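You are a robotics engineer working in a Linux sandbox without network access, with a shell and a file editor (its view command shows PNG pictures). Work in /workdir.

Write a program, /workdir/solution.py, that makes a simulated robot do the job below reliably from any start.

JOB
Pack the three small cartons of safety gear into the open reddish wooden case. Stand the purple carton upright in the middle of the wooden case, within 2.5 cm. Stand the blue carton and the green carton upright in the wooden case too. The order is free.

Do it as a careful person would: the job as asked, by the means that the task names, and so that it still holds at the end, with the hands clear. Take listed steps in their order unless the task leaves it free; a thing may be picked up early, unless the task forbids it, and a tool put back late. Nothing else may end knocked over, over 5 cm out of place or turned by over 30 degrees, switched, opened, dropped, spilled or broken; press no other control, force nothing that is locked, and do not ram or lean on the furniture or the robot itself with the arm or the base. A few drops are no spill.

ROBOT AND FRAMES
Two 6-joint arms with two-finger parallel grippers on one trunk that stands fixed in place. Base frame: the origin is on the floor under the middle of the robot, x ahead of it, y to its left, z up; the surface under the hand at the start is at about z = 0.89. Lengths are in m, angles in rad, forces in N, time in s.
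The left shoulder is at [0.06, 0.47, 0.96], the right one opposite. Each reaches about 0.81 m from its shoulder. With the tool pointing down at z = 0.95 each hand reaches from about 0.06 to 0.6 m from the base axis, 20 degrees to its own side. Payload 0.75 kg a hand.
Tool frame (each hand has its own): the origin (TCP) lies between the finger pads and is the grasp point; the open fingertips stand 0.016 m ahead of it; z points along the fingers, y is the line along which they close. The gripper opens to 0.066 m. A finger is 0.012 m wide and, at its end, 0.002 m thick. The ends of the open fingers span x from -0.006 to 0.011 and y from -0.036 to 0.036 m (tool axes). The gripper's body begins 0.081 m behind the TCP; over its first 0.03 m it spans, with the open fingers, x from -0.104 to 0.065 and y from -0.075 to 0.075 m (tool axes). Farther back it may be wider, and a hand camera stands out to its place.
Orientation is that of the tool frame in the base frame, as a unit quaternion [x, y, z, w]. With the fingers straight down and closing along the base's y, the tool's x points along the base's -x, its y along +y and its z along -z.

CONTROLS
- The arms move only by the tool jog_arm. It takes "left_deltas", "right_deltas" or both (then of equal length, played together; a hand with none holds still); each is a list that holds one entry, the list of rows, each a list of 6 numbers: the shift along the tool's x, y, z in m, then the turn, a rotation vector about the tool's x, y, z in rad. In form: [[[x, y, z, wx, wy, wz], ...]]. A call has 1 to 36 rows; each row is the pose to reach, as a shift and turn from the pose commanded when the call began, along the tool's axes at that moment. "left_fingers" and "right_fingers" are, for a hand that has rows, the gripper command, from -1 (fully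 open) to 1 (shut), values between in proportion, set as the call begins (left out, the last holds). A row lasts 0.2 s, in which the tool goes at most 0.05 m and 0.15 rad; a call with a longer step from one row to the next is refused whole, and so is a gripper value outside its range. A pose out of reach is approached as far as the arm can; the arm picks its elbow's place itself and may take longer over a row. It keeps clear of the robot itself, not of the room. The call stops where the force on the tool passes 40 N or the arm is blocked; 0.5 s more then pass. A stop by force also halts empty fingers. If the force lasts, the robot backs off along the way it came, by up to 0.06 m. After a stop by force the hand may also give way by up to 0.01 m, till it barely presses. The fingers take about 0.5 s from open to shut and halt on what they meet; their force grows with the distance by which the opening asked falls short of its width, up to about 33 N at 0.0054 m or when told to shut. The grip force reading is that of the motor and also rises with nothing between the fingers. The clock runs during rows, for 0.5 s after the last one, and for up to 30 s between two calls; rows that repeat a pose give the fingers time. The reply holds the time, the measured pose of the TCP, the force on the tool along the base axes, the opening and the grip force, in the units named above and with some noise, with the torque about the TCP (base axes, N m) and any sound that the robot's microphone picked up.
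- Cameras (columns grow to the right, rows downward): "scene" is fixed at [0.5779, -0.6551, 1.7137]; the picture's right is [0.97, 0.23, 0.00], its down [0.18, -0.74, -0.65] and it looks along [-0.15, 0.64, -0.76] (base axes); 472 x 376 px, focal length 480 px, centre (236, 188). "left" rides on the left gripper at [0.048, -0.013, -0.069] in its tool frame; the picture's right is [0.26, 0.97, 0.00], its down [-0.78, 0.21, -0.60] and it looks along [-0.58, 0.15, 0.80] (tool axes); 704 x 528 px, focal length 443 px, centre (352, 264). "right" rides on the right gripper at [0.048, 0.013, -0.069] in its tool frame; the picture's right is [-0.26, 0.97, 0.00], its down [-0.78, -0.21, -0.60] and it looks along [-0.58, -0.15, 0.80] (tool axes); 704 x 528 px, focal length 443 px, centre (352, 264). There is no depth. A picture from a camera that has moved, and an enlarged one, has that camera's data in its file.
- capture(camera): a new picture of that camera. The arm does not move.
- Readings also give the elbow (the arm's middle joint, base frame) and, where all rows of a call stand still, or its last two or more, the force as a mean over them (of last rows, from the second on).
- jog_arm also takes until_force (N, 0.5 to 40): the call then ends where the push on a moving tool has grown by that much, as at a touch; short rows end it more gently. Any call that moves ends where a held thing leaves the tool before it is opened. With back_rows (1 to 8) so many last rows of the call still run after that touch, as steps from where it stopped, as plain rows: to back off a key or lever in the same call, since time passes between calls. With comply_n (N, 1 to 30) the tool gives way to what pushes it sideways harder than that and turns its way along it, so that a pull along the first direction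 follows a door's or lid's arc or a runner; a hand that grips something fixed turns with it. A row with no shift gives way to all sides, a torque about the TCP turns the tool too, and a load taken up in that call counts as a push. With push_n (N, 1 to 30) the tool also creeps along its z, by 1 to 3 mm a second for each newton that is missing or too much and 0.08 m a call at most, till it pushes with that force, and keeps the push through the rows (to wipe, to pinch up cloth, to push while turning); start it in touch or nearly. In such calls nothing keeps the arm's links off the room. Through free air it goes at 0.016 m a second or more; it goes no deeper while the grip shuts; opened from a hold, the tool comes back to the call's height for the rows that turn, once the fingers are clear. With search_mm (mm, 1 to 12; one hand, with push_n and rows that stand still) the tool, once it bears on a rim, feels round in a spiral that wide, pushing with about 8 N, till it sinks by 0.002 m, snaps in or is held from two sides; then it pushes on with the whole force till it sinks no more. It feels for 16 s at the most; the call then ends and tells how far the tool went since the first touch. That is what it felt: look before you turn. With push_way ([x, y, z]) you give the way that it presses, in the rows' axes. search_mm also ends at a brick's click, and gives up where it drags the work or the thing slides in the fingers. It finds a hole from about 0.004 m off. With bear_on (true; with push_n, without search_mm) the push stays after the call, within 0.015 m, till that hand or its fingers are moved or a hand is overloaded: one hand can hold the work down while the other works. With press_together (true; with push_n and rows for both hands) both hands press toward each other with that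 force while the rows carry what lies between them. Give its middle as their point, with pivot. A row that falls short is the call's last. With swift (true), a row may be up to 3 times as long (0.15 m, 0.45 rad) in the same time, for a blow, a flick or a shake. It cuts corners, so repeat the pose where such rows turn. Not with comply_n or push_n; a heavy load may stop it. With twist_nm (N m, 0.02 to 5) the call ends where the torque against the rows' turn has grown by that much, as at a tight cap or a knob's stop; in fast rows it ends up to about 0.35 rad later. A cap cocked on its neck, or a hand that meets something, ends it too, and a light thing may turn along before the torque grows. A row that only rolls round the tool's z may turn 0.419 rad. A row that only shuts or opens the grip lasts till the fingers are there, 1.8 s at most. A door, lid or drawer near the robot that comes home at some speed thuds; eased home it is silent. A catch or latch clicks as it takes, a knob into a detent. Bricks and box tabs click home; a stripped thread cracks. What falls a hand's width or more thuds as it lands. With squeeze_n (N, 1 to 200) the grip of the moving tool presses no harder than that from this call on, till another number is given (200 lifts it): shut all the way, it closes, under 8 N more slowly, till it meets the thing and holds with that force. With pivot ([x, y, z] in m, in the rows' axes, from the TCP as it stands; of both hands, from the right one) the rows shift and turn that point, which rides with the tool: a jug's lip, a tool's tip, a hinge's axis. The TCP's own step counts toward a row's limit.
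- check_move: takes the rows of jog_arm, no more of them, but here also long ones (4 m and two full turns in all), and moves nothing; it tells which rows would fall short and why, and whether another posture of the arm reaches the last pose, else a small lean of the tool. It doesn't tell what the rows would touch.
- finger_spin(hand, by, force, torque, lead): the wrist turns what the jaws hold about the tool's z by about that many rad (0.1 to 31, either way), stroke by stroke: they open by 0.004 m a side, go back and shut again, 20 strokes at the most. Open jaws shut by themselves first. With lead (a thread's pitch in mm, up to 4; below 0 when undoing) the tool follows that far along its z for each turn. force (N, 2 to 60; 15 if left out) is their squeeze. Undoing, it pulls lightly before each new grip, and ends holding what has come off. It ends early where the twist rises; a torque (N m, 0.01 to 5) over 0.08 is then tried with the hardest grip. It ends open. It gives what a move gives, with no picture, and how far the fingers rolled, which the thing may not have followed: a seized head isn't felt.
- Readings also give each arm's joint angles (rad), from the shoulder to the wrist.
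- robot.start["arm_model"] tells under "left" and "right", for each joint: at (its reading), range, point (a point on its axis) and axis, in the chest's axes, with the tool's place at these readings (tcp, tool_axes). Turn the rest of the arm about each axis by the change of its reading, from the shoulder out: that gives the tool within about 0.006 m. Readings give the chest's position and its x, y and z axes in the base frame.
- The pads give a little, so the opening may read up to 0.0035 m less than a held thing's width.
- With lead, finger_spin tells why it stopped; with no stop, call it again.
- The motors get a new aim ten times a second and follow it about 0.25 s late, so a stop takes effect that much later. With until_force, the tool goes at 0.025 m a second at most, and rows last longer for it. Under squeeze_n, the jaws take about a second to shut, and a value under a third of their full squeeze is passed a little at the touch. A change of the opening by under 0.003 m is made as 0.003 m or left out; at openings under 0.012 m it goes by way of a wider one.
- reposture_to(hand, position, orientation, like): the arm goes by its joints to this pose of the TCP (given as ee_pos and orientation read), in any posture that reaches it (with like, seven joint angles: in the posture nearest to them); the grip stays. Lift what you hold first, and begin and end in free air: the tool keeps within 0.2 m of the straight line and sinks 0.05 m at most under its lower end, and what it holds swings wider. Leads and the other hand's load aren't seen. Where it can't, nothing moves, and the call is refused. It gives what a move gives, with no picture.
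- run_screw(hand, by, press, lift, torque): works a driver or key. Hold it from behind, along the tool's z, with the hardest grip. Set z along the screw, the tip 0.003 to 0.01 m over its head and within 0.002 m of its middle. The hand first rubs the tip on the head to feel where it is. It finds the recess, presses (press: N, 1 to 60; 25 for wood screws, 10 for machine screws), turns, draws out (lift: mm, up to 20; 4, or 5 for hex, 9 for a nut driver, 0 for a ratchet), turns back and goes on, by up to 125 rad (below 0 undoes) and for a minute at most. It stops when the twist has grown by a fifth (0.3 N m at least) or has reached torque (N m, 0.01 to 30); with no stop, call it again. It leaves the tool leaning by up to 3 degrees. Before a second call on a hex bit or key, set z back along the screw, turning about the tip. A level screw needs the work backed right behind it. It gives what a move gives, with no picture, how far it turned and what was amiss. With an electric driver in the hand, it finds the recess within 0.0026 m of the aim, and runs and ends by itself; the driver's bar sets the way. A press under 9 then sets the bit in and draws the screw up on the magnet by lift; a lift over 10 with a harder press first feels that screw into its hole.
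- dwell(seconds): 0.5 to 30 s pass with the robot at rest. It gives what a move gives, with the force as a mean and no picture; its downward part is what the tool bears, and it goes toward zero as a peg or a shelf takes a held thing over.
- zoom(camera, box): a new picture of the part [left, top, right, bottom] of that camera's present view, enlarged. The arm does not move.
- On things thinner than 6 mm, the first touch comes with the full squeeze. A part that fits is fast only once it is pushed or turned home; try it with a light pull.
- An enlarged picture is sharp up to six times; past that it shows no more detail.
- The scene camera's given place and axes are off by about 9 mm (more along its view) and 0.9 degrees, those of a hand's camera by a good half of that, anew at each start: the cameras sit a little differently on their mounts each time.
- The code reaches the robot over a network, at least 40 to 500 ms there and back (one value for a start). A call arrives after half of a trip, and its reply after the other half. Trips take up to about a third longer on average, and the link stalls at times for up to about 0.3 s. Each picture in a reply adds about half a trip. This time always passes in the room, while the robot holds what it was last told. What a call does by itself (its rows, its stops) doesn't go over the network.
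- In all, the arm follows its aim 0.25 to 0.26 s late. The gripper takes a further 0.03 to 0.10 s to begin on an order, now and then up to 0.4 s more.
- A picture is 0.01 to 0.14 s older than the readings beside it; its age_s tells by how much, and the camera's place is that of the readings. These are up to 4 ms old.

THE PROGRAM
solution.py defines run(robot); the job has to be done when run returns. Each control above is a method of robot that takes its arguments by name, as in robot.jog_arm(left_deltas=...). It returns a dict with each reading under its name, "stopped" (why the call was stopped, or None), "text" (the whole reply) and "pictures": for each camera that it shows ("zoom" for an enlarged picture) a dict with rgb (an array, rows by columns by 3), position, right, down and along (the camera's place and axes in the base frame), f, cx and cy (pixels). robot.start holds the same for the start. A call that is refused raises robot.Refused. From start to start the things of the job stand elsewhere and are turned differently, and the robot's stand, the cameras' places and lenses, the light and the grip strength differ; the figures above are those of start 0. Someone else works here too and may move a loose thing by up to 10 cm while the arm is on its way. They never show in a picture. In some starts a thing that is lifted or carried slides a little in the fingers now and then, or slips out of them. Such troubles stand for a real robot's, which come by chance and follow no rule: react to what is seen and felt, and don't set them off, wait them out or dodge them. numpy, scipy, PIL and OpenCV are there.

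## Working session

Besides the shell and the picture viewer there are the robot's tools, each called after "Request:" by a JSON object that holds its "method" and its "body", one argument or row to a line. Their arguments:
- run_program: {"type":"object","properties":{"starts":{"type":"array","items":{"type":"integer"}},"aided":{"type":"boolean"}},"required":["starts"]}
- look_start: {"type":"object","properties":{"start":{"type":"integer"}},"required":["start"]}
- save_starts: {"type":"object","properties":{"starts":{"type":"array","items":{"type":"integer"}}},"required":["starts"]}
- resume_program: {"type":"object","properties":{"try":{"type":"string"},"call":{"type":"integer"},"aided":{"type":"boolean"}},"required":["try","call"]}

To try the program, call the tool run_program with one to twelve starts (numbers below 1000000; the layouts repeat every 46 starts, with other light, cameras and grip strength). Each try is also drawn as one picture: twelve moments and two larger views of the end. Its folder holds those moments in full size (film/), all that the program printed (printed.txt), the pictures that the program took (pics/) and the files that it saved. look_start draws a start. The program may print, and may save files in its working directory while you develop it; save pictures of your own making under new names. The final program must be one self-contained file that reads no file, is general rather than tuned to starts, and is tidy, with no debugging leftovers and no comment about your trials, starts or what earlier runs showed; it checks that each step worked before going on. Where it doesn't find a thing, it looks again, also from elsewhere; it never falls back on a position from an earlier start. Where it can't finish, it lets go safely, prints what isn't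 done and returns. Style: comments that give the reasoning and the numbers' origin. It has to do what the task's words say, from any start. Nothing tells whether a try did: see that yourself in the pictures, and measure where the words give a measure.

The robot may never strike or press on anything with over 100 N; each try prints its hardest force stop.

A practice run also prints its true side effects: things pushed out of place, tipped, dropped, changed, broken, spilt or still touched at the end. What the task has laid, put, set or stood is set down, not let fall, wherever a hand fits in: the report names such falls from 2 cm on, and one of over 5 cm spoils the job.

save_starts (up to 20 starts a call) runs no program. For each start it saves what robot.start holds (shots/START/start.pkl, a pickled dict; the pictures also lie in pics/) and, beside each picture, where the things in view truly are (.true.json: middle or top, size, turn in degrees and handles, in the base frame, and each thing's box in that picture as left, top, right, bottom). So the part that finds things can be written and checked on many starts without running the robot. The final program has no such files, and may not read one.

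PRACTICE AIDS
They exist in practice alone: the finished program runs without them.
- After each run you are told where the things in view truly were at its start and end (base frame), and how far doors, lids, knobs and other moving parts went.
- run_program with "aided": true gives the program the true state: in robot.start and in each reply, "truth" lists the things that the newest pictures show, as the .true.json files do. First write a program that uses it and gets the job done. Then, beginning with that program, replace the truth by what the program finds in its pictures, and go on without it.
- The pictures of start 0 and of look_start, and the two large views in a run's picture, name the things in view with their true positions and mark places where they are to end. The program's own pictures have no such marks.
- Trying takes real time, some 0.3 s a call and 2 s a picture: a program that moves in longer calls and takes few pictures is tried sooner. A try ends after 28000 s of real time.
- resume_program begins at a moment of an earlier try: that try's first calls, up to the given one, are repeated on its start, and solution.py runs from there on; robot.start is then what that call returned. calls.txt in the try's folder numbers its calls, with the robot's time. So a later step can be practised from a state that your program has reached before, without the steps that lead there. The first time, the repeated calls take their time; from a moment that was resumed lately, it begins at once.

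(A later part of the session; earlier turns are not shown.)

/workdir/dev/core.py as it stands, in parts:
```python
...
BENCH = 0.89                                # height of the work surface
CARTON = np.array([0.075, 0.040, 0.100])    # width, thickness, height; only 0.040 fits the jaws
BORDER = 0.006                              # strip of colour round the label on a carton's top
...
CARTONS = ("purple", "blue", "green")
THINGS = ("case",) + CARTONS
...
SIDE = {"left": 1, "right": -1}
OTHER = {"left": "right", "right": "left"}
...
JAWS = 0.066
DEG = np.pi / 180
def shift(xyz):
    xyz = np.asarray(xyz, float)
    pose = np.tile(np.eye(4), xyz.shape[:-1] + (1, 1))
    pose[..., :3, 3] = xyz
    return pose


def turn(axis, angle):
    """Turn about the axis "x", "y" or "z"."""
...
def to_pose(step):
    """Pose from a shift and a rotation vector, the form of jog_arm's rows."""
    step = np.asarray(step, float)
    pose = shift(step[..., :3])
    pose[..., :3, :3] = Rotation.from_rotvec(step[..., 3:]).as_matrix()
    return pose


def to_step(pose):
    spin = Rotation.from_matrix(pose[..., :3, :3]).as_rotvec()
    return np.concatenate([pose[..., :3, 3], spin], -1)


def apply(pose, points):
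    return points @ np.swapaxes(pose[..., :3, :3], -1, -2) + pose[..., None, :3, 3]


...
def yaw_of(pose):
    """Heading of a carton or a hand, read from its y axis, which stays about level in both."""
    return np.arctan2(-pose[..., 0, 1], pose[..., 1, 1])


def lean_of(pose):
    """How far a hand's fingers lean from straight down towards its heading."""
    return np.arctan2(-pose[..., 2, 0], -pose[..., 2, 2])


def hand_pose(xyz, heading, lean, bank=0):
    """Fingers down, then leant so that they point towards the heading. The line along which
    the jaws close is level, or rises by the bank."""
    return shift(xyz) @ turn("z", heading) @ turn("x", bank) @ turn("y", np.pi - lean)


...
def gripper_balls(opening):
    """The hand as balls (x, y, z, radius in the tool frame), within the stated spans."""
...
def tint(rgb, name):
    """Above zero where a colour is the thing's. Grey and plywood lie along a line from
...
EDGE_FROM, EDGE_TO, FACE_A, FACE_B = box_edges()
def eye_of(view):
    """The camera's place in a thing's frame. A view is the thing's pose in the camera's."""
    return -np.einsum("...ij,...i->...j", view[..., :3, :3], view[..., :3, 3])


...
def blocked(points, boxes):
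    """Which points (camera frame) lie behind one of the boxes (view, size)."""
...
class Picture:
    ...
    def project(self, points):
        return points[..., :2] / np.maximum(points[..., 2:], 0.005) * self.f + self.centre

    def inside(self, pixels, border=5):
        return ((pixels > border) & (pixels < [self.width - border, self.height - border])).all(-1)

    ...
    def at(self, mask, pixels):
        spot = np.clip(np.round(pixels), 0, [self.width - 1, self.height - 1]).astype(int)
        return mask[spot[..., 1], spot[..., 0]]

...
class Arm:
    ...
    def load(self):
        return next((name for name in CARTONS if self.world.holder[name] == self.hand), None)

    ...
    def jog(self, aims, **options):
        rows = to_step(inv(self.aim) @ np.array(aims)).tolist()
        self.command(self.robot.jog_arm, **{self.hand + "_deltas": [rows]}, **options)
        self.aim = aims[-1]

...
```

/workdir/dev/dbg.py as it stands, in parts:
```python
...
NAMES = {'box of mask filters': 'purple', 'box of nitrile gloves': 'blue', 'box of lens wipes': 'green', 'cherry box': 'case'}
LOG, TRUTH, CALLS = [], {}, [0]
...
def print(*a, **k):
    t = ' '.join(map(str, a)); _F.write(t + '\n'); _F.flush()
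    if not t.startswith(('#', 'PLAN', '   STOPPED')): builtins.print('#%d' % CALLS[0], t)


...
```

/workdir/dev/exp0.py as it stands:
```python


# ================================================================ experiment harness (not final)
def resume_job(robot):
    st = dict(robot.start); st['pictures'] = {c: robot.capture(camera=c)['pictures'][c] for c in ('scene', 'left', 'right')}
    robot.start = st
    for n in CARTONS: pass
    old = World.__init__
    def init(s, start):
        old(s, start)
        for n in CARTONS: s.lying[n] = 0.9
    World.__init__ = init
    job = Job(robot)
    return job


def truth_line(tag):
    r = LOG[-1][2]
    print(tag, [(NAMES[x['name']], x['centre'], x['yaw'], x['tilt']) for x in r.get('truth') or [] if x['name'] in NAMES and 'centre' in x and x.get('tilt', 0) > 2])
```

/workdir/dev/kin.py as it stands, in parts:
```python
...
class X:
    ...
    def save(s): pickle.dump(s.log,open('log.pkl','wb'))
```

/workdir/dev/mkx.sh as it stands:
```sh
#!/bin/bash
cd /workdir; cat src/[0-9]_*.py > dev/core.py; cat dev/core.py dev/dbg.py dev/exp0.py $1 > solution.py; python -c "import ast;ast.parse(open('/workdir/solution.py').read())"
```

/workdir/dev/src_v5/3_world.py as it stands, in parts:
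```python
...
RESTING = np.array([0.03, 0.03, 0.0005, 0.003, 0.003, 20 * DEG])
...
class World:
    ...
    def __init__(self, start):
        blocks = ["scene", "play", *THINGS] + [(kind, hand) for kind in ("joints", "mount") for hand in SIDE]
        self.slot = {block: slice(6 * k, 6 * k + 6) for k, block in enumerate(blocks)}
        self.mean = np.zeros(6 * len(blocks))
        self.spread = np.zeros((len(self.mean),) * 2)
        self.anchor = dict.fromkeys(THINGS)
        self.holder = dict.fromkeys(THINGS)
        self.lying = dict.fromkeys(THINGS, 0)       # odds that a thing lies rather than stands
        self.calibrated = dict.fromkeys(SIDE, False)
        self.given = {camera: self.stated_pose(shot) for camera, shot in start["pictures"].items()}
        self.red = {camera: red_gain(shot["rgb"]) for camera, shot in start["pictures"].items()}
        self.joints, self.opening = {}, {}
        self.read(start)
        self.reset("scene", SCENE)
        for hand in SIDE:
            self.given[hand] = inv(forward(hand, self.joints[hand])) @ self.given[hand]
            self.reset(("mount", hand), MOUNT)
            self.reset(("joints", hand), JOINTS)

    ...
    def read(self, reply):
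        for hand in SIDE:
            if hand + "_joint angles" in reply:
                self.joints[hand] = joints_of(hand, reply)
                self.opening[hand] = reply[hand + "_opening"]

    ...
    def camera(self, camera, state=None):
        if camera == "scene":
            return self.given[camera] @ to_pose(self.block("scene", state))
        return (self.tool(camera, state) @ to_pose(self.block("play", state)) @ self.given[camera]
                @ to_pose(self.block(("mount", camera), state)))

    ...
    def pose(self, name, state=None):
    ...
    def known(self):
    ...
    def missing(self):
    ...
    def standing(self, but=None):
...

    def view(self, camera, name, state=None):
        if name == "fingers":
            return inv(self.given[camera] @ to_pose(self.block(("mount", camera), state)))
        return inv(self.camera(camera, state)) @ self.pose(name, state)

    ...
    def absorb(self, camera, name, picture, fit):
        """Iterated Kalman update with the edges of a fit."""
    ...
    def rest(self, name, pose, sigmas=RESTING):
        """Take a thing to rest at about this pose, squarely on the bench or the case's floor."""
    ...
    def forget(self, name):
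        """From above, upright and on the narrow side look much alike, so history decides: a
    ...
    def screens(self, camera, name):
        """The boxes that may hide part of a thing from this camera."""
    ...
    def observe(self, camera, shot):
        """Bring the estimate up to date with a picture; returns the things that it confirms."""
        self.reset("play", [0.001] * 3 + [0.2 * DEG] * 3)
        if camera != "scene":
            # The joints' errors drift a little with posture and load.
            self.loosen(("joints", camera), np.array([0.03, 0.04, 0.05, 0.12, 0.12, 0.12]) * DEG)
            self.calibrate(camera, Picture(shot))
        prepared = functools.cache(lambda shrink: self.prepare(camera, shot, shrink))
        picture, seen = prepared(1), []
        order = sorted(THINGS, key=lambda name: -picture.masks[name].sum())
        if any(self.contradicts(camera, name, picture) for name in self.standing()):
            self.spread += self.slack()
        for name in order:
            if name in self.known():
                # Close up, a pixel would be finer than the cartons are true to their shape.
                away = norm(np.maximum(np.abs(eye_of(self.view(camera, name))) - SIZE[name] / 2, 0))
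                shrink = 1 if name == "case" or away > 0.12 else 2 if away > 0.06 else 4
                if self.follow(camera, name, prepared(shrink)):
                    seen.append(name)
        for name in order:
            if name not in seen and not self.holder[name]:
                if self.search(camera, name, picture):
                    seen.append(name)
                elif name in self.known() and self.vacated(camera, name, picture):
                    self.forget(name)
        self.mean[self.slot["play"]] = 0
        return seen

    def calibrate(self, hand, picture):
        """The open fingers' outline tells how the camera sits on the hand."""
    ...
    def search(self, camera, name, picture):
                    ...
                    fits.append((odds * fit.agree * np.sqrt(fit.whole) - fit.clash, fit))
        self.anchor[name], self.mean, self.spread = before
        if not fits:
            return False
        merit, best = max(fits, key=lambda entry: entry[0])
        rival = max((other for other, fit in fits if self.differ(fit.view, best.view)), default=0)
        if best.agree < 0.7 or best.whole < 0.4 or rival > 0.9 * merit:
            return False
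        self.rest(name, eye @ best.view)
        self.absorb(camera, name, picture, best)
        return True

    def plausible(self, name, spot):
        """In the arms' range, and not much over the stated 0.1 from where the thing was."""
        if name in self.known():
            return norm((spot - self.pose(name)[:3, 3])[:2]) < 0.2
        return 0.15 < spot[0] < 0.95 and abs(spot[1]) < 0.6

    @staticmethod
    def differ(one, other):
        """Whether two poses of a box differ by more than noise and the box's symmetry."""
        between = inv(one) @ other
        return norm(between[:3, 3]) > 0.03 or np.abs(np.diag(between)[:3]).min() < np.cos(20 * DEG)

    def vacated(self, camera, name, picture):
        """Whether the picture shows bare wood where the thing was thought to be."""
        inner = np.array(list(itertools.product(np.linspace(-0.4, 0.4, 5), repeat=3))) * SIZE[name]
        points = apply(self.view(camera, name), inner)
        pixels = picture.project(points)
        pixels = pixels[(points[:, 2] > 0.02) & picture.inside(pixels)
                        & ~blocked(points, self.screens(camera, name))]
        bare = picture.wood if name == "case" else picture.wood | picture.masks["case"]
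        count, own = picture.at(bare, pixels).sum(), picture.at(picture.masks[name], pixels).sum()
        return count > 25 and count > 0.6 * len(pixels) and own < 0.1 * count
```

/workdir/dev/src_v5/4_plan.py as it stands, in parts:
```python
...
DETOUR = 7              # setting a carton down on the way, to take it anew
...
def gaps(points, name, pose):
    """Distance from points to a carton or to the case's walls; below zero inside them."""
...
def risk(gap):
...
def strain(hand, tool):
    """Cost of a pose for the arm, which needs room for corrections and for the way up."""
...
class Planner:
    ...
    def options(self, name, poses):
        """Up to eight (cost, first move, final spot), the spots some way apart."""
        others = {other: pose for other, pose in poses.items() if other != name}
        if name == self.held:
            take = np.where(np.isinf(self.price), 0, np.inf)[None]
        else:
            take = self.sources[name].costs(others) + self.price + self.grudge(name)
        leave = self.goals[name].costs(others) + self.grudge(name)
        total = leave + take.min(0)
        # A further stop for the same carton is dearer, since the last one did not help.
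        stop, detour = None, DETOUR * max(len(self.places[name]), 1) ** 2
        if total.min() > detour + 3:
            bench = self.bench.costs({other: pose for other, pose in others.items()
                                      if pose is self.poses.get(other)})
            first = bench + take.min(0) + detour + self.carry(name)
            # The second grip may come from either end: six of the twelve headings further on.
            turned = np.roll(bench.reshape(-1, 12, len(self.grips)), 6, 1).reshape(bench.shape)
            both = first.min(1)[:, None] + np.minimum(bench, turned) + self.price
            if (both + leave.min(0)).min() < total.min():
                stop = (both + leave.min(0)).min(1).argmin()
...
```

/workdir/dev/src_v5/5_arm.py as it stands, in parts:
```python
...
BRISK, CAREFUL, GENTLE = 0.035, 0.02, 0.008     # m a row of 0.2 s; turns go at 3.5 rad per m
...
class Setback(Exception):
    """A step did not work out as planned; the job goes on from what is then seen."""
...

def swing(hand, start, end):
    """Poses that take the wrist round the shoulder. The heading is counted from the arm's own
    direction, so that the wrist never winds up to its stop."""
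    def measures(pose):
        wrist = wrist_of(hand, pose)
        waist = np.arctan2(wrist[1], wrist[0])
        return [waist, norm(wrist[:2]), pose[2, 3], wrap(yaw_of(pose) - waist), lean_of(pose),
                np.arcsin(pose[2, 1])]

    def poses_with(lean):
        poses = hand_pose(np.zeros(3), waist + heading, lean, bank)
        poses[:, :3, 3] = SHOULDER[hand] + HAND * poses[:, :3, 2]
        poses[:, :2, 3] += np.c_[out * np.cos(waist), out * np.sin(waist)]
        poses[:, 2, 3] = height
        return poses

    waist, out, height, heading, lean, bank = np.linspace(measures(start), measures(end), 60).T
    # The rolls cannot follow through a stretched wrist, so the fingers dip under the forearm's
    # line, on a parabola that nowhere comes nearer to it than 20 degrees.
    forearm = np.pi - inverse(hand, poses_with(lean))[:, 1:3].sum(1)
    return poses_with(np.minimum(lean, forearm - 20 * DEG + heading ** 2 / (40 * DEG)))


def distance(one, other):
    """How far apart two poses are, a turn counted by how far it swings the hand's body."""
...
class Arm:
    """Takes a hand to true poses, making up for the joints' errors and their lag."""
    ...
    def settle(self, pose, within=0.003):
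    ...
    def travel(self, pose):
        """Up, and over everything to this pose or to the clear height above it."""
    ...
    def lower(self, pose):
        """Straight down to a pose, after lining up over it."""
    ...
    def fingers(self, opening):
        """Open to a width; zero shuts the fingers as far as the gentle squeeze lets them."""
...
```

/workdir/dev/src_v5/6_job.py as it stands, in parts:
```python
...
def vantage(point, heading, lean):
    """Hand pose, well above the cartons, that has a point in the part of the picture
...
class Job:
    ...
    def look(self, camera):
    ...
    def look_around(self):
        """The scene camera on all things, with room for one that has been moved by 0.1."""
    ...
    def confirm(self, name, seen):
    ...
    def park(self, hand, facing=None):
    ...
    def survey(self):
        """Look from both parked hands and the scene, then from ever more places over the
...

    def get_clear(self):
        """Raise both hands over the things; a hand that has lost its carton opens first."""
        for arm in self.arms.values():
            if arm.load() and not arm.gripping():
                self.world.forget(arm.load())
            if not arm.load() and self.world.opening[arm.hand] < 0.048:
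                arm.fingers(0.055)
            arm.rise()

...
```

```bash
cd /workdir; for k in 017 018 019 020 021 022; do echo "=== $k"; grep -v '^#[0-9]* *\(look\|r t\|l t\)' runs/${k}_start2/printed.txt | cut -c1-130 | head -34; done; head -3 runs/017_start2/calls.txt; ls runs/015_start2 runs/017_start2; tail -2 runs/015_start2/calls.txt
```

```text
=== 017
#18 VARIANT right (-0.3, 1) 35 0.03 0.025
#20 to [0.0, 0.005] tip at [-96.1  -1.1  29.7] [('blue', [0.431, -0.139, 0.91], 176.0, 90)]
#22 to [5.0, 0.009] tip at [-88.6  -0.8  38.9] [('blue', [0.432, -0.131, 0.91], 176.0, 90)]
#24 to [10.0, 0.013] tip at [-80.6  -1.6  47.4] [('blue', [0.432, -0.131, 0.91], 176.0, 90)]
#26 to [20.0, 0.022] tip at [-63.1  -1.3  61.9] [('blue', [0.432, -0.131, 0.91], 176.0, 90)]
#28 to [30.0, 0.03] tip at [-42.6  -0.6  75.2] [('blue', [0.432, -0.131, 0.91], 176.0, 90)]
#30 to [40.0, 0.03] tip at [-28.3  -1.1  87.1] [('blue', [0.432, -0.131, 0.91], 176.0, 90)]
#32 to [50.0, 0.03] tip at [-12.8  -2.1  96.8] [('blue', [0.432, -0.131, 0.91], 176.0, 90)]
#34 to [60.0, 0.03] tip at [  5.3  -1.4 102.1] [('blue', [0.432, -0.131, 0.91], 176.0, 90)]
#36 to [70.0, 0.03] tip at [ 22.2  -1.6 104.6] [('blue', [0.432, -0.131, 0.91], 176.0, 90)]
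#38 to [80.0, 0.03] tip at [ 40.3  -1.4 105.1] [('blue', [0.432, -0.131, 0.91], 176.0, 90)]
#40 to [88.0, 0.03] tip at [ 55.1  -1.8 102.2] [('blue', [0.432, -0.131, 0.91], 176.0, 90)]
#46 end [('blue', [0.432, -0.131, 0.91], 176.0, 90)]
=== 018
#19 VARIANT 0.004 0.03 touch -0.00019196681041100394
#21 to (0, 13, 20, 0) tip [ 5.6 -2.4 39.1] carton [50.5  9.  19. ] tilt 0 yaw 176.0
#23 to (10, 13, 20, 0) tip [ 2.3 -1.8 38.6] carton [48.5  8.9 23. ] tilt 5 yaw 176.0
#25 to (20, 13, 25, 0) tip [-4.5 -2.2 38.5] carton [43.5  8.6 32. ] tilt 16 yaw 176.0
#27 to (30, 12, 35, 0) tip [-10.5  -3.2  37. ] carton [37.6  7.3 40. ] tilt 27 yaw 176.0
#29 to (40, 10, 42, 0) tip [-17.2  -4.1  32.5] carton [52.6  7.2 19. ] tilt 0 yaw 176.0
#31 to (45, 8, 47, 0) tip [-20.4  -1.9  25.1] carton [52.6  7.2 19. ] tilt 0 yaw 176.0
#33 to (50, 7, 50, 0) tip [-23.1  -0.5  22.3] carton [52.6  7.2 19. ] tilt 0 yaw 176.0
#35 to (55, 6, 50, 2) tip [-23.8  -0.5  21.1] carton [52.6  7.2 19. ] tilt 0 yaw 176.0
#37 to (60, 5, 50, 4) tip [-24.5  -1.4  21.4] carton [52.6  7.2 19. ] tilt 0 yaw 176.0
#39 to (65, 4, 50, 6) tip [-25.7  -2.8  20.1] carton [52.6  7.2 19. ] tilt 0 yaw 176.0
#41 to (70, 3, 50, 8) tip [-26.2  -1.7  15.6] carton [52.6  7.2 19. ] tilt 0 yaw 176.0
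#43 to (75, 3, 50, 8) tip [-27.3  -2.7  12.9] carton [52.6  7.2 19. ] tilt 0 yaw 176.0
#50 end [('blue', [0.434, -0.14, 0.909], 176.0, 90)]
#64 VARIANT 0.004 0.03 touch -0.0011955010860659199
#66 to (0, 13, 40, 0) tip [ 5.7 -2.3 39.2] carton [49.9  7.5 19. ] tilt 0 yaw 176.0
#68 to (10, 13, 40, 0) tip [-0.3 -1.9 39.6] carton [45.9  7.2 27. ] tilt 10 yaw 176.0
#70 to (20, 12, 40, 0) tip [-7.1 -1.7 38.1] carton [40.8  7.9 35. ] tilt 20 yaw 176.0
#72 to (30, 10, 40, 0) tip [-13.1  -1.6  35.6] carton [33.8  7.5 42. ] tilt 30 yaw 176.0
#74 to (40, 7, 40, 0) tip [-19.   -0.7  31.6] carton [27.8  8.2 47. ] tilt 40 yaw 176.0
#76 to (45, 6, 40, 2) tip [-20.1  -0.3  28.3] carton [23.7  8.9 52. ] tilt 54 yaw 176.0
#78 to (50, 5, 40, 4) tip [-22.3  -0.4  22.7] carton [61.8  8.2 19. ] tilt 0 yaw 176.0
#80 to (55, 4, 40, 6) tip [-22.6  -0.2  23. ] carton [61.8  8.2 19. ] tilt 0 yaw 176.0
#82 to (60, 4, 40, 8) tip [-22.6   0.9  19.2] carton [61.8  8.2 19. ] tilt 0 yaw 176.0
#84 to (65, 4, 40, 10) tip [-21.   -0.8  17.2] carton [61.8  8.2 19. ] tilt 0 yaw 176.0
#86 to (70, 3, 40, 12) tip [-21.   -0.4  16.5] carton [61.8  8.2 19. ] tilt 0 yaw 176.0
#88 to (75, 3, 40, 12) tip [-23.    0.   14.1] carton [61.8  8.2 19. ] tilt 0 yaw 176.0
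#95 end [('blue', [0.437, -0.126, 0.909], 176.0, 90)]
=== 019
#18 VARIANT 0.004 0.03 40 [ 4.7 -0.2 46.1]
#20 to (0, 8) tip [ 6.3 -1.1 40.2] carton [50.5 10.1 20. ] tilt 0 yaw 176.0
#22 to (20, 11) tip [-12.   -1.4  37.1] carton [32.5 10.1 48. ] tilt 42 yaw 176.0
#24 to (25, 14) tip [-19.5   1.3  26.1] carton [65.5 11.  23. ] tilt 3 yaw 177.0
#26 to (25, 19) tip [-20.6   2.   19.6] carton [66.5 11.1 20. ] tilt 0 yaw 177.0
#28 to (25, 24) tip [-20.2   0.8  15.7] carton [66.5 11.1 20. ] tilt 0 yaw 177.0
#30 to (25, 30) tip [-20.2   0.8   9.4] carton [66.5 11.1 20. ] tilt 0 yaw 177.0
#37 end [('blue', [0.431, -0.126, 0.91], 177.0, 90)]
#50 VARIANT 0.004 0.03 40 [ 5.7 -0.1 49.3]
#52 to (0, 8) tip [ 6.8 -0.6 39.7] carton [49.8 10.2 20. ] tilt 0 yaw 177.0
#54 to (26, 30) tip [-20.8   1.1  11.5] carton [70.8 11.3 20. ] tilt 0 yaw 177.0
#61 end [('blue', [0.431, -0.104, 0.91], 177.0, 90)]
#72 VARIANT 0.004 0.03 60 [ 2.5 -3.  47.6]
#74 to (0, 8) tip [ 3.4 -4.7 39.6] carton [48.7 10.1 20. ] tilt 0 yaw 177.0
#76 to (26, 30) tip [-25.   -2.6  11.4] carton [48.7 10.1 20. ] tilt 0 yaw 177.0
#83 end [('blue', [0.431, -0.104, 0.91], 177.0, 90)]
=== 020
#18 VARIANT 0.005 0 10 [ 4.2  0.3 44.9]
#20 to (0, 8) tip [ 5.  -0.4 40. ] carton [47.6  9.4 19. ] tilt 0 yaw 176.0
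#22 to (12, 9) tip [ 0.3  0.  40. ] carton [44.7  9.2 26. ] tilt 8 yaw 176.0
#24 to (20, 11) tip [-13.9  -0.8  33.7] carton [27.6  9.2 51. ] tilt 49 yaw 176.0
#26 to (25, 14) tip [-19.8   1.2  23.4] carton [62.7  8.3 20. ] tilt 0 yaw 175.0
#28 to (25, 19) tip [-19.5   0.5  20.6] carton [62.7  8.3 20. ] tilt 0 yaw 175.0
#30 to (25, 24) tip [-19.4   0.6  14.7] carton [62.7  8.3 20. ] tilt 0 yaw 175.0
#32 to (25, 30) tip [-19.1  -0.4   9.5] carton [62.7  8.3 20. ] tilt 0 yaw 175.0
#39 end [('blue', [0.433, -0.129, 0.91], 175.0, 90)]
#50 VARIANT 0.005 0 10 [ 5.9  1.4 44.1]
#52 to (0, 8) tip [ 6.8  0.6 39.7] carton [47.4  8.6 19. ] tilt 0 yaw 175.0
#54 to (26, 30) tip [-20.    2.1   6.8] carton [63.7  5.9 20. ] tilt 0 yaw 172.0
#61 end [('blue', [0.437, -0.113, 0.91], 172.0, 90)]
#72 VARIANT 0.003 0 10 [ 5.5  1.4 45.1]
#74 to (0, 8) tip [ 6.   1.  39.8] carton [47.3  8.1 19. ] tilt 0 yaw 172.0
#76 to (26, 30) tip [-20.9   2.5   9.5] carton [60.6  6.8 20. ] tilt 0 yaw 170.0
#83 end [('blue', [0.441, -0.099, 0.91], 170.0, 90)]
=== 021
#18 VARIANT 0.001 0 10 [ 1.  -0.2 45.7]
#20 to (0, 8) tip [ 1.6 -0.8 39.8] carton [48.5  9.5 19. ] tilt 0 yaw 177.0
#22 to (26, 30) tip [-24.8  -0.1  11. ] carton [56.6  9.  20. ] tilt 0 yaw 175.0
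#29 end [('blue', [0.432, -0.135, 0.91], 175.0, 90)]
#40 VARIANT -0.001 0 10 [-0.4  0.4 46.5]
#42 to (0, 8) tip [-0.8  0.2 32.4] carton [48.   9.4 20. ] tilt 0 yaw 175.0
#44 to (26, 30) tip [-26.1   2.4   0.8] carton [48.   9.4 20. ] tilt 0 yaw 175.0
#51 end [('blue', [0.432, -0.134, 0.91], 175.0, 90)]
#61 VARIANT -0.003 0 10 [-2.2  0.6 46.3]
#63 to (0, 8) tip [-3.4 -0.1 31.7] carton [47.1  9.2 20. ] tilt 0 yaw 175.0
#65 to (26, 30) tip [-28.9   0.8   1. ] carton [47.1  9.2 20. ] tilt 0 yaw 175.0
#72 end [('blue', [0.432, -0.134, 0.91], 175.0, 90)]
=== 022
#21 VARIANT 0.004 0 10 [ 5.1  1.4 48.2]
#23 to (0, 8) tip [ 5.9  0.9 38.7] carton [28.  -0.7 20. ] tilt 0 yaw 176.0 [0.075, 0.04, 0.1]
#25 to (12, 9) tip [-3.3  1.5 38.4] carton [22.  -0.1 28. ] tilt 0 yaw 176.0 [0.075, 0.04, 0.1]
#27 to (17, 10) tip [-9.6  1.7 36.6] carton [16.  -0.4 34. ] tilt 0 yaw 176.0 [0.075, 0.04, 0.1]
#29 to (20, 11) tip [-13.7   1.3  30.7] carton [12.  -0.7 41. ] tilt 0 yaw 176.0 [0.075, 0.04, 0.1]
#31 to (23, 13) tip [-16.8   0.6  25.9] carton [19.1 -1.2 39. ] tilt 0 yaw 177.0 [0.075, 0.04, 0.1]
#33 to (25, 15) tip [-18.5   0.7  23.9] carton [42.1 -0.8 20. ] tilt 0 yaw 177.0 [0.075, 0.04, 0.1]
#35 to (26, 19) tip [-20.3   0.2  19.3] carton [42.1 -0.8 20. ] tilt 0 yaw 177.0 [0.075, 0.04, 0.1]
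#37 to (26, 24) tip [-20.6   0.1  16.8] carton [42.1 -0.8 20. ] tilt 0 yaw 177.0 [0.075, 0.04, 0.1]
#39 to (26, 30) tip [-20.7   0.2  11.8] carton [42.1 -0.8 20. ] tilt 0 yaw 177.0 [0.075, 0.04, 0.1]
#46 end [('blue', [0.446, -0.144, 0.91], 177.0, 90)]
#57 VARIANT 0.004 0 10 [ 4.7 -0.5 44. ]
#59 to (0, 8) tip [ 5.4 -0.3 38.6] carton [27.7 -0.8 19. ] tilt 0 yaw 177.0 [0.075, 0.04, 0.1]
#61 to (26, 30) tip [-22.2  -0.1   8.2] carton [41.7 -0.1 20. ] tilt 0 yaw 178.0 [0.075, 0.04, 0.1]
#68 end [('blue', [0.461, -0.143, 0.91], 178.0, 90)]
#82 VARIANT 0.006 0 10 [ 6.1  1.  46.6]
#84 to (0, 8) tip [ 6.9  0.8 39.4] carton [27.7 -1.  19. ] tilt 0 yaw 178.0 [0.075, 0.04, 0.1]
#86 to (26, 30) tip [-20.5   1.4  11.1] carton [42.7  0.4 20. ] tilt 0 yaw 179.0 [0.075, 0.04, 0.1]
#93 end [('blue', [0.476, -0.142, 0.91], 179.0, 90)]
1 1.6 s reposture_to
2 4.8 s jog_arm
3 5.7 s reposture_to
runs/015_start2:
calls.txt
film
film.png
log.pkl
pics
printed.txt
solution.py
trace.txt

runs/017_start2:
calls.txt
film
film.png
log.pkl
pics
printed.txt
solution.py
trace.txt
205 210.7 s capture
206 211.2 s zoom
```

```bash
cd /workdir; python - <<'E'
def sub(p,a,b):
    s=open(p).read(); assert s.count(a)==1,(p,a,s.count(a)); open(p,'w').write(s.replace(a,b))
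# --- which end is the top
p='src/3_world.py'
sub(p,'''        self.calibrated = dict.fromkeys(SIDE, False)
''','''        self.votes = dict.fromkeys(THINGS, 0)       # how well it is known which end is its top
        self.calibrated = dict.fromkeys(SIDE, False)
''')
sub(p,'''                elif name in self.known() and self.vacated(camera, name, picture):
                    self.forget(name)
''','''                elif name in self.known() and self.vacated(camera, name, picture):
                    self.forget(name)
        for name in self.fallen():
            if name in seen:
                self.find_top(camera, name, picture)
''')
sub(p,'''    def view(self, camera, name, state=None):
''','''    def fallen(self):
        return [name for name, pose in self.standing().items() if pose[2, 2] < 0.5]

    def view(self, camera, name, state=None):
''')
sub(p,'''        self.rest(name, eye @ best.view)
        self.absorb(camera, name, picture, best)
        return True
''','''        self.rest(name, eye @ best.view)
        self.absorb(camera, name, picture, best)
        self.votes[name] = 0
        return True

    def find_top(self, camera, name, picture):
        """Tell the ends of a lying carton apart: the top has a white label, the base is plain.
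        The end that faces the camera has a say as far as it faces it squarely."""
        view = self.view(camera, name)
        eye = eye_of(view)
        squarely = (abs(eye[2]) - CARTON[2] / 2) / norm(eye)
        patch = np.linspace(-0.7, 0.7, 7)
        points = apply(view, np.array(list(itertools.product(patch, patch, [np.sign(eye[2])])))
                       * (CARTON / 2 - [BORDER, BORDER, 0]))
        pixels = picture.project(points)
        pixels = pixels[picture.inside(pixels) & ~picture.at(picture.hidden, pixels)
                        & ~blocked(points, self.screens(camera, name))]
        if squarely < 0.2 or len(pixels) < 20:
            return
        colours = picture.at(picture.soft, pixels)
        plain = tint(colours, name) > 0
        white = ~plain & (colours.max(-1) > 50)     # darker still, it may be the base in shade
        self.votes[name] += squarely * np.sign(eye[2]) * (int(white.mean() > 0.5) - int(plain.mean() > 0.8))
        if self.votes[name] < 0:
            self.anchor[name], self.votes[name] = self.anchor[name] @ turn("x", np.pi), -self.votes[name]
''')
p='src/4_plan.py'
sub(p,'''        # A further stop for the same carton is dearer, since the last one did not help.
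        stop, detour = None, DETOUR * max(len(self.places[name]), 1) ** 2
''','''        # A further stop for the same carton is dearer, since the last one did not help, but
        # never so dear that the carton is given up.
        stop, detour = None, DETOUR * np.clip(len(self.places[name]), 1, 2) ** 2
''')
s=open(p).read()
s=s.rstrip('\n')+'''


# A carton that lies flat offers the jaws no side that fits. It is rolled onto its narrow side
# with the open fingertips, and first pushed to where there is room for that. A nudge's way
# (the hand's poses) and motion (the carton's) are given in a frame at the carton's middle,
# with x along its length and z up.
Nudge = namedtuple("Nudge", "name hand way motion cost")
FINGERTIPS = shift([0.0027, 0, 0.0164])     # the point between them


def rolls():
    """One fingertip presses on the top and one on the side. With the far lower edge on the
    bench that makes three points, which hold the carton without friction at the fingers."""
    width, thickness, _ = CARTON
    edge, slant = shift([0, -width / 2, -thickness / 2]), 17 * DEG      # halfway down the side
    tips = shift([0, width - JAWS / 2 * np.cos(slant), thickness - JAWS / 2 * np.sin(slant)])
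    # It balances at 62 degrees; from 75 on it can sink onto its side by itself.
    turns = edge @ turn("x", np.linspace(0, 75 * DEG, 16))
    motion = edge @ turn("x", np.linspace(0, 90 * DEG, 7)) @ inv(edge)
    # Aiming 7 mm into the carton presses it with about 4 N.
    near, light, pressing, off = shift([[0, 0.008, 0.008], [0, 0.005, -0.003], [0, -0.004, -0.006], [0, 0.02, 0.02]])
    frames = np.array([edge @ near, edge @ light, *(turns @ pressing), turns[-1] @ off]) @ tips @ turn("x", -slant)
    return [(end @ frames @ hand_pose(np.zeros(3), heading, lean * DEG) @ inv(FINGERTIPS), end @ motion @ end)
            for end in HALF_TURNS for heading in (0, np.pi) for lean in (-30, -15, 0, 15, 30, 45)]


def pushes():
    """Both fingertips push one side, halfway up, which keeps the carton from turning."""
    found = []
    for quarter, far in itertools.product(range(4), (0.03, 0.06, 0.09, 0.12, 0.16)):
        side, behind = turn("z", quarter * np.pi / 2), CARTON[[2, 0][quarter % 2]] / 2 + 0.005
        frames = side @ shift(np.outer([-0.015, *np.linspace(0, far, 9), far - 0.015], [1, 0, 0]) - [behind, 0, 0])
        motion = side @ shift(np.outer(np.linspace(0, far, 9), [1, 0, 0])) @ inv(side)
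        found.append(([frames @ hand_pose(np.zeros(3), heading, lean * DEG) @ inv(FINGERTIPS)
                       for heading, lean in ((0, 15), (0, 35), (0, 55), (np.pi, -15), (np.pi, -35))], motion))
    return found


def cheapest_nudge(name, pose, choices, others):
    """The best of these (way, motion) for a flat carton at this pose, among the other things."""
    frame = shift(pose[:3, 3]) @ turn("z", np.arctan2(pose[1, 2], pose[0, 2]))
    ways, motions = (frame @ np.array(part) for part in zip(*choices))
    motions = motions @ inv(frame) @ pose
    balls = gripper_balls(JAWS)
    body = apply(ways, balls[:, :3])
    corners = apply(motions, np.r_[EDGE_FROM, (EDGE_FROM + EDGE_TO) / 2] * CARTON)
    # The bench's front edge is about 0.2 ahead of the robot.
    costs = risk((body[..., 2] - balls[:, 3]).min((1, 2)) - BENCH + 0.005) + risk(motions[:, -1, 0, 3] - 0.25)
    for other, place in others.items():
        costs += risk((gaps(body, other, place) - balls[:, 3]).min((1, 2)))
        # The carton may already touch a thing: only the room that it loses counts.
        room = gaps(corners, other, place).min(-1)
        costs += risk(room.min(1) + np.maximum(0.015 - room[:, 0], 0))
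    return min((Nudge(name, hand, way, motion, cost) for hand in SIDE
                for way, motion, cost in zip(ways, motions, costs + strain(hand, ways).max(1))),
               key=lambda nudge: nudge.cost)


def plan_nudge(name, pose, others):
    """The roll, or the push after which the roll is safest."""
    best = cheapest_nudge(name, pose, rolls(), others)
    for ways, motion in pushes():
        push = cheapest_nudge(name, pose, [(way, motion) for way in ways], others)
        cost = push.cost + DETOUR + norm(motion[-1, :3, 3]) / 0.05
        if cost < best.cost:
            cost += cheapest_nudge(name, push.motion[-1], rolls(), others).cost
            best = min(best, push._replace(cost=cost), key=lambda nudge: nudge.cost)
    return best
'''
open(p,'w').write(s)
p='src/6_job.py'
sub(p,'''    def get_clear(self):
''','''    def nudge(self, nudge):
        """Push or roll a flat carton. The planned way is moved along with the estimate."""
        name, world, arm = nudge.name, self.world, self.arms[nudge.hand]

        def drift():
            if world.missing() or distance(world.pose(name), nudge.motion[0]) > 0.015:
                raise Setback(f"the {name} carton does not lie as planned")
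            return world.pose(name) @ inv(nudge.motion[0])

        print(f"The {name} carton lies flat; it is moved with the fingertips.")
        self.park(OTHER[arm.hand])
        first = nudge.way[0]
        arm.travel(vantage(nudge.motion[0, :3, 3], yaw_of(first), lean_of(first) / 3))
        arm.fingers(JAWS)
        self.confirm(name, self.look_around() + self.look(arm.hand))
        arm.travel(drift() @ first)
        arm.lower(shift([0, 0, 0.035]) @ drift() @ first)
        self.look(arm.hand)
        way, end = drift() @ nudge.way, drift() @ nudge.motion[-1]
        arm.lower(way[0])
        arm.settle(way[0], 0.002)
        world.rest(name, end, RESTING / 2)
        arm.follow(filled_in(way), GENTLE, learn=False)

    def get_clear(self):
''')
p='src/5_arm.py'
sub(p,'''def swing(hand, start, end):
''','''def filled_in(poses, count=20):
    """These poses, with so many steps from each to the next."""
    return np.concatenate([start @ to_pose(np.linspace(0, to_step(inv(start) @ end), count + 1)[1:])
                           for start, end in zip(poses, poses[1:])])


def swing(hand, start, end):
''')
E
cat > dev/exp6.py <<'E'

def ZB(job, p):
    u = job.frame.project(apply(inv(job.world.camera('scene')), np.array([p])))[0]
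    return [int(max(u[0] - 70, 0)), int(max(u[1] - 75, 0)), int(min(u[0] + 70, 472)), int(min(u[1] + 45, 376))]

def _run(robot):
    job = resume_job(robot); W = job.world; job.survey()
    name = next(n for n in CARTONS if abs(W.pose(n)[2, 2]) < .5)
    old = Arm.follow
    def follow(arm, poses, pace, learn=True):
        if len(poses) < 190: return old(arm, poses, pace, learn)
        for part in np.array_split(poses, 8):
            old(arm, part, pace, learn); robot.zoom(camera='scene', box=ZB(job, P0[:3, 3]))
            x = next(x for x in LOG[-1][2]['truth'] if NAMES.get(x['name']) == name)
            print('miss', (arm.pose() - part[-1])[:3, 3] * 1e3, 'carton', (np.array(x['centre']) - P0[:3, 3]) * 1e3, 'yaw', x['yaw'], x['tilt'])
    Arm.follow = follow
    for k in range(3):
        P0 = W.pose(name)
        if abs(P0[2, 1]) < .5: break
        n = plan_nudge(name, P0, W.standing(but=name))
        print('NUDGE', n.hand, len(n.way), 'cost %.1f lean %.0f head %.0f' % (n.cost, lean_of(n.way[0]) / DEG, yaw_of(n.way[0]) / DEG), (n.motion[-1] - P0)[:3, 3] * 1e3, 'top', P0[:3, 2], W.votes[name])
        job.nudge(n); job.get_clear(); job.survey(); truth_line('end')
E
bash dev/mkx.sh dev/exp6.py
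```

```text
(no output)
```

Request:
{"method": "resume_program", "body": {
  "try": "015_start2",
  "call": 206,
  "aided": true
}}

```text
start 2: the program crashed; ended at 365 s after 131 calls; force stops 0; side effects: box nitrile gloves tipped; box nitrile gloves broken; box nitrile gloves is still touched; picture: runs/037_start2/film.png
truly, at the start (base frame, m): box of mask filters middle [0.353, 0.04, 0.94], turned 90.0 degrees; cherry box top [0.595, 0.016, 0.9], turned -159.0 degrees; box of nitrile gloves middle [0.484, -0.228, 0.94], turned -160.0 degrees; box of lens wipes middle [0.41, 0.06, 0.94], turned 90.0 degrees; cherry box middle [0.595, 0.016, 0.925], turned -159.0 degrees
truly, at the end (base frame, m): box of mask filters middle [0.583, 0.014, 0.95], turned 21.0 degrees; box of nitrile gloves middle [0.26, -0.341, 1.1], turned -168.0 degrees; box of lens wipes middle [0.539, 0.08, 0.95], turned 172.0 degrees; wrench middle [0.389, -0.68, 0.893], turned 20.0 degrees; sanding blank middle [0.59, 0.51, 0.905], turned 70.0 degrees
 carton [-32.5   3.8   1.4] yaw 167.0 90
#63 miss [ 5.9 -0.6 13.3] carton [-35.5   3.8   3.4] yaw 166.0 90
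#65 miss [ 8.1 -0.2 17.8] carton [-36.5   4.8   3.4] yaw 166.0 90
#67 miss [10.5 -0.6 21.5] carton [-37.5   5.8   3.4] yaw 166.0 90
#69 miss [ 0.4  0.3 -0.8] carton [-33.5   3.8  -2.6] yaw 166.0 90
#74 end [('blue', [0.349, -0.156, 0.907], 166.0, 90)]
#74 NUDGE right 19 cost 0.4 lean 0 head 75 [-55.6  14.5  17.5] top [-0.3 -1.   0. ] 0
#74 The blue carton lies flat; it is moved with the fingertips.
#86 miss [ 1.7 -0.5  3.3] carton [-13.2   6.5  -2.9] yaw 166.0 90
#88 miss [ 2.5 -0.5  3.5] carton [-18.2   7.5  -2.9] yaw 166.0 90
#90 miss [ 2.1 -0.9  4.3] carton [-24.2   9.5  -2.9] yaw 166.0 90
#92 miss [ 2.7 -1.3  6.4] carton [-28.2  10.5  -1.9] yaw 166.0 90
#94 miss [4.1 1.  9.8] carton [-32.2  13.5  -2.9] yaw 166.0 90
#96 miss [ 7.9  0.4 13.9] carton [-33.2  14.5  -2.9] yaw 166.0 90
#98 miss [ 6.2  3.6 16.3] carton [-33.2  14.5  -3.9] yaw 166.0 90
#100 miss [ 0.6  0.1 -2.3] carton [-62.2  15.5  -0.9] yaw 165.0 90
Traceback (most recent call last):
  File "solution.py", line 1784, in run
    _run(Spy(robot))
    ~~~~^^^^^^^^^^^^
  File "solution.py", line 1831, in _run
    job.nudge(n); job.get_clear(); job.survey(); truth_line('end')
                                   ~~~~~~~~~~^^
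  File "solution.py", line 1470, in survey
    raise Setback("not found: " + ", ".join(world.missing()))
<run_path>.Setback: not found: blue
#131 Traceback (most recent call last):
  File "solution.py", line 1784, in run
    _run(Spy(robot))
    ~~~~^^^^^^^^^^^^
  File "solution.py", line 1831, in _run
    job.nudge(n); job.get_clear(); job.survey(); truth_line('end')
                                   ~~~~~~~~~~^^
  File "solution.py", line 1470, in survey
    raise Setback("not found: " + ", ".join(world.missing()))
<run_path>.Setback: not found: blue

Traceback (most recent call last):
  File "solution.py", line 1784, in run
    _run(Spy(robot))
    ~~~~^^^^^^^^^^^^
  File "solution.py", line 1831, in _run
    job.nudge(n); job.get_clear(); job.survey(); truth_line('end')
                                   ~~~~~~~~~~^^
  File "solution.py", line 1470, in survey
    raise Setback("not found: " + ", ".join(world.missing()))
<run_path>.Setback: not found: blue
```

```bash
cd /workdir; grep -E "miss \[|NUDGE|end " runs/037_start2/printed.txt | head -14 | cut -c1-120; python - <<'E'
from PIL import Image,ImageDraw
import glob,json
fs=[f for f in sorted(glob.glob('runs/037_start2/pics/*zoom.png'))]
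print([f.split('/')[-1][:3] for f in fs])
M=Image.new('RGB',(300*6,260*2))
for k,f in enumerate(fs[2:14]):
    im=Image.open(f).convert('RGB'); im.thumbnail((300,260)); ImageDraw.Draw(im).text((4,4),f[-12:],fill=(255,255,0)); M.paste(im,(300*(k%6),260*(k//6)))
M.save('dev/a.png')
E
```

```text
#6 NUDGE right 19 cost 0.7 lean 15 head 86 [-57.4   3.9  17.5] top [0.1 1.  0. ] 3.0112046553631524
#21 miss [2.8 0.4 7.1] carton [-13.8   1.6  -0.2] yaw 175.0 90
#23 miss [ 2.5 -0.2  6.7] carton [-20.8   1.6  -0.2] yaw 175.0 90
#25 miss [3.  0.1 8.2] carton [-26.8   1.6  -0.2] yaw 175.0 90
#27 miss [ 3.9  0.6 10.1] carton [-31.8   3.6  -0.2] yaw 175.0 90
#29 miss [ 4.5  0.6 13.4] carton [-36.8   3.6  -0.2] yaw 175.0 90
#31 miss [ 5.1  0.9 18. ] carton [-39.8   3.6  -0.2] yaw 175.0 90
#33 miss [ 5.3  1.7 21.2] carton [-43.8   3.6  -1.2] yaw 175.0 90
#35 miss [ 0.6  1.9 -0.9] carton [-70.8   3.6   2.8] yaw 175.0 94
#40 end [('blue', [0.372, -0.161, 0.909], 168.0, 90)]
#40 NUDGE right 19 cost 0.5 lean 0 head 78 [-56.2  12.1  17.5] top [ 0.2  1.  -0. ] 1.1473780074227555
#55 miss [ 1.  -0.4  4.7] carton [-17.5   0.8  -0.6] yaw 168.0 90
#57 miss [ 1.1 -0.3  4.4] carton [-23.5   1.8  -0.6] yaw 167.0 90
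#59 miss [ 2.  -0.6  5. ] carton [-28.5   2.8  -0.6] yaw 167.0 90
['237', '243', '247', '259', '261', '263', '266', '268', '270', '272', '275', '280', '283', '296', '298', '300', '303', '305', '307', '309', '311', '317', '320', '329', '332', '334', '336', '338', '340', '342', '344', '350', '351', '352', '353']
```

View /workdir/dev/a.png

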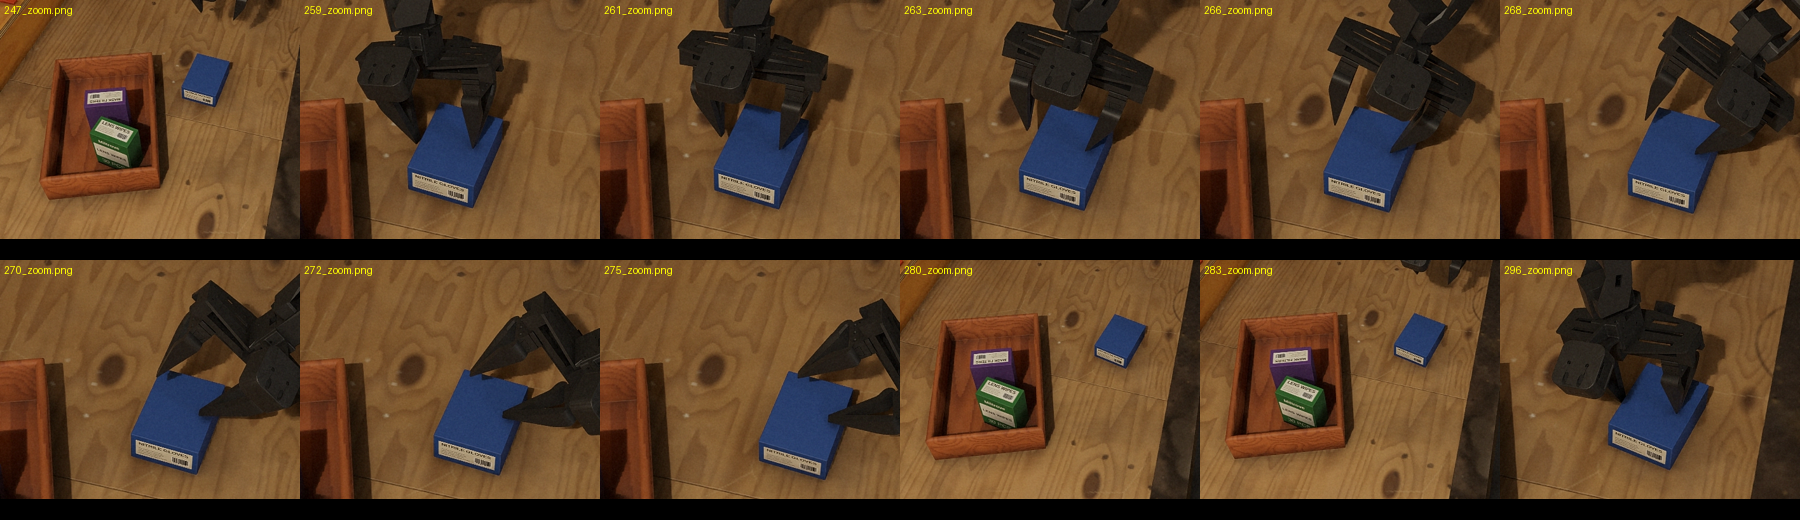

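```bash
cd /workdir; cat > dev/exp7.py <<'E'

def ZB(job, p):
    u = job.frame.project(apply(inv(job.world.camera('scene')), np.array([p])))[0]
    return [int(max(u[0] - 70, 0)), int(max(u[1] - 75, 0)), int(min(u[0] + 70, 472)), int(min(u[1] + 45, 376))]

def _run(robot):
    job = resume_job(robot); W = job.world; job.survey()
    name = next(n for n in CARTONS if abs(W.pose(n)[2, 2]) < .5); hand = 'right'; arm = job.arms[hand]
    for slant, span, squeeze in ((45, 0.042, 5), (45, 0.042, 9), (38, 0.046, 6)):
        slant *= DEG; P0 = W.pose(name)
        if abs(P0[2, 1]) < .5: break
        def frame():
            P = W.pose(name); a = P[:3, 2] * np.sign(P[1, 2])
            return shift(P[:3, 3]) @ turn('z', np.arctan2(a[1], a[0])) @ shift([0, -0.0375, -0.02])   # pivot edge on the +x side
        H = shift([0, 0.075 - span / 2 * np.cos(slant), 0.04 - span / 2 * np.sin(slant)]) @ turn('x', -slant) @ hand_pose(np.zeros(3), 0, 10 * DEG) @ inv(FINGERTIPS)
        def say(tag):
            robot.zoom(camera='scene', box=ZB(job, P0[:3, 3])); x = next(x for x in LOG[-1][2]['truth'] if NAMES.get(x['name']) == name)
            print(tag, 'open %.1f' % (W.opening[hand] * 1e3), 'carton', apply(inv(F), np.array([x['centre']]))[0] * 1e3, 'yaw', x['yaw'], x['tilt'])
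        arm.travel(vantage(P0[:3, 3], yaw_of(frame()), 0)); arm.fingers(JAWS); job.look_around(); job.look(hand)
        arm.travel(frame() @ H); arm.lower(shift([0, 0, .03]) @ frame() @ H); job.look(hand)
        F = frame(); arm.lower(F @ H); arm.settle(F @ H, 0.002); say('at')
        arm.jog([arm.aim] * 5, squeeze_n=squeeze, right_fingers=1); say('shut %d' % squeeze)
        if W.opening[hand] > 0.015:
            for a, b in ((0, 15), (15, 35), (35, 60), (60, 88)):
                arm.follow(F @ turn('x', np.linspace(a, b, 30) * DEG) @ H, GENTLE, learn=False); say('turn %d' % b)
        arm.fingers(JAWS); arm.follow(arm.pose() @ shift(np.linspace([0, 0, 0], [0, 0, -.04], 8)), GENTLE, learn=False)
        W.forget(name); job.get_clear(); job.survey(); truth_line('end')
E
bash dev/mkx.sh dev/exp7.py
```

```text
(no output)
```

Request:
{"method": "resume_program", "body": {
  "try": "015_start2",
  "call": 206,
  "aided": true
}}

```text
start 2: the program crashed; ended at 236 s after 23 calls; force stops 0; side effects: box nitrile gloves tipped; box nitrile gloves is still touched; picture: runs/038_start2/film.png
truly, at the start (base frame, m): box of mask filters middle [0.353, 0.04, 0.94], turned 90.0 degrees; cherry box top [0.595, 0.016, 0.9], turned -159.0 degrees; box of nitrile gloves middle [0.484, -0.228, 0.94], turned -160.0 degrees; box of lens wipes middle [0.41, 0.06, 0.94], turned 90.0 degrees; cherry box middle [0.595, 0.016, 0.925], turned -159.0 degrees
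truly, at the end (base frame, m): box of mask filters middle [0.582, 0.014, 0.95], turned 21.0 degrees; box of nitrile gloves middle [0.437, -0.145, 0.91], turned 177.0 degrees; box of lens wipes middle [0.539, 0.08, 0.95], turned 172.0 degrees; cherry box middle [0.595, 0.016, 0.925], turned -159.0 degrees; sanding blank middle [0.59, 0.51, 0.905], turned 70.0 degrees
is now the measured one
#23 Traceback (most recent call last):
  File "solution.py", line 1784, in run
    _run(Spy(robot))
    ~~~~^^^^^^^^^^^^
  File "solution.py", line 1834, in _run
    arm.follow(F @ turn('x', np.linspace(a, b, 30) * DEG) @ H, GENTLE, learn=False); say('turn %d' % b)
    ~~~~~~~~~~^^^^^^^^^^^^^^^^^^^^^^^^^^^^^^^^^^^^^^^^^^^^^^^^^^^^^^^^^^^^^^^^^^^^^
  File "solution.py", line 1742, in new
    t0 = time.process_time(); out = old(self, *a, **k); after(self, out, time.process_time() - t0, *a, **k); return out
                                    ~~~^^^^^^^^^^^^^^^
  File "solution.py", line 1303, in follow
    self.jog(part)
    ~~~~~~~~^^^^^^
  File "solution.py", line 1269, in jog
    self.command(self.robot.jog_arm, **{self.hand + "_deltas": [rows]}, **options)
    ~~~~~~~~~~~~^^^^^^^^^^^^^^^^^^^^^^^^^^^^^^^^^^^^^^^^^^^^^^^^^^^^^^^^^^^^^^^^^^
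  File "solution.py", line 1265, in command
    raise Setback(f"the {self.hand} arm was {reply['stopped'] or 'unable to reach a pose'}")
<run_path>.Setback: the right arm was stopped in row 4 (right hand): the held thing left the tool; the commanded pose is now the measured one

Traceback (most recent call last):
  File "solution.py", line 1784, in run
    _run(Spy(robot))
    ~~~~^^^^^^^^^^^^
  File "solution.py", line 1834, in _run
    arm.follow(F @ turn('x', np.linspace(a, b, 30) * DEG) @ H, GENTLE, learn=False); say('turn %d' % b)
    ~~~~~~~~~~^^^^^^^^^^^^^^^^^^^^^^^^^^^^^^^^^^^^^^^^^^^^^^^^^^^^^^^^^^^^^^^^^^^^^
  File "solution.py", line 1742, in new
    t0 = time.process_time(); out = old(self, *a, **k); after(self, out, time.process_time() - t0, *a, **k); return out
                                    ~~~^^^^^^^^^^^^^^^
  File "solution.py", line 1303, in follow
    self.jog(part)
    ~~~~~~~~^^^^^^
  File "solution.py", line 1269, in jog
    self.command(self.robot.jog_arm, **{self.hand + "_deltas": [rows]}, **options)
    ~~~~~~~~~~~~^^^^^^^^^^^^^^^^^^^^^^^^^^^^^^^^^^^^^^^^^^^^^^^^^^^^^^^^^^^^^^^^^^
  File "solution.py", line 1265, in command
    raise Setback(f"the {self.hand} arm was {reply['stopped'] or 'unable to reach a pose'}")
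<run_path>.Setback: the right arm was stopped in row 4 (right hand): the held thing left the tool; the commanded pose is now the measured one
```

```bash
cd /workdir; grep -E " open .* carton" runs/038_start2/printed.txt | cut -c1-120; tail -12 runs/038_start2/trace.txt | grep '^#' | cut -c1-150; python - <<'E'
import pickle,numpy as np
L=pickle.load(open('/workdir/runs/038_start2/log.pkl','rb'))
for k,a,r in L[-5:]:
    if 'right_opening' in r: print(k,r['right_opening'],r['right_grip_force'],r['right_ee_pos'],r['right_ft_force'])
from PIL import Image,ImageDraw
import glob,json
fs=[f for f in sorted(glob.glob('runs/038_start2/pics/*zoom.png'))][-2:]
M=Image.new('RGB',(450*2,390))
for k,f in enumerate(fs):
    im=Image.open(f).convert('RGB'); im.thumbnail((450,390)); M.paste(im,(450*k,0))
M.save('dev/a.png')
E
```

```text
#20 at open 65.8 carton [-1.8 47.5 19.8] yaw 176.0 90
#22 shut 5 open 42.9 carton [-1.7 45.5 19.8] yaw 176.0 90
jog_arm 0.0658 0.1 [0.411, -0.1586, 0.926] [-10.4, -12.1, 3.6]
jog_arm 0.0429 3.9 [0.4128, -0.1579, 0.925] [-3.2, -2.6, 4.2]
jog_arm 0.0286 1.1 [0.4104, -0.1573, 0.9306] [-1.8, -0.7, -8.3]
```

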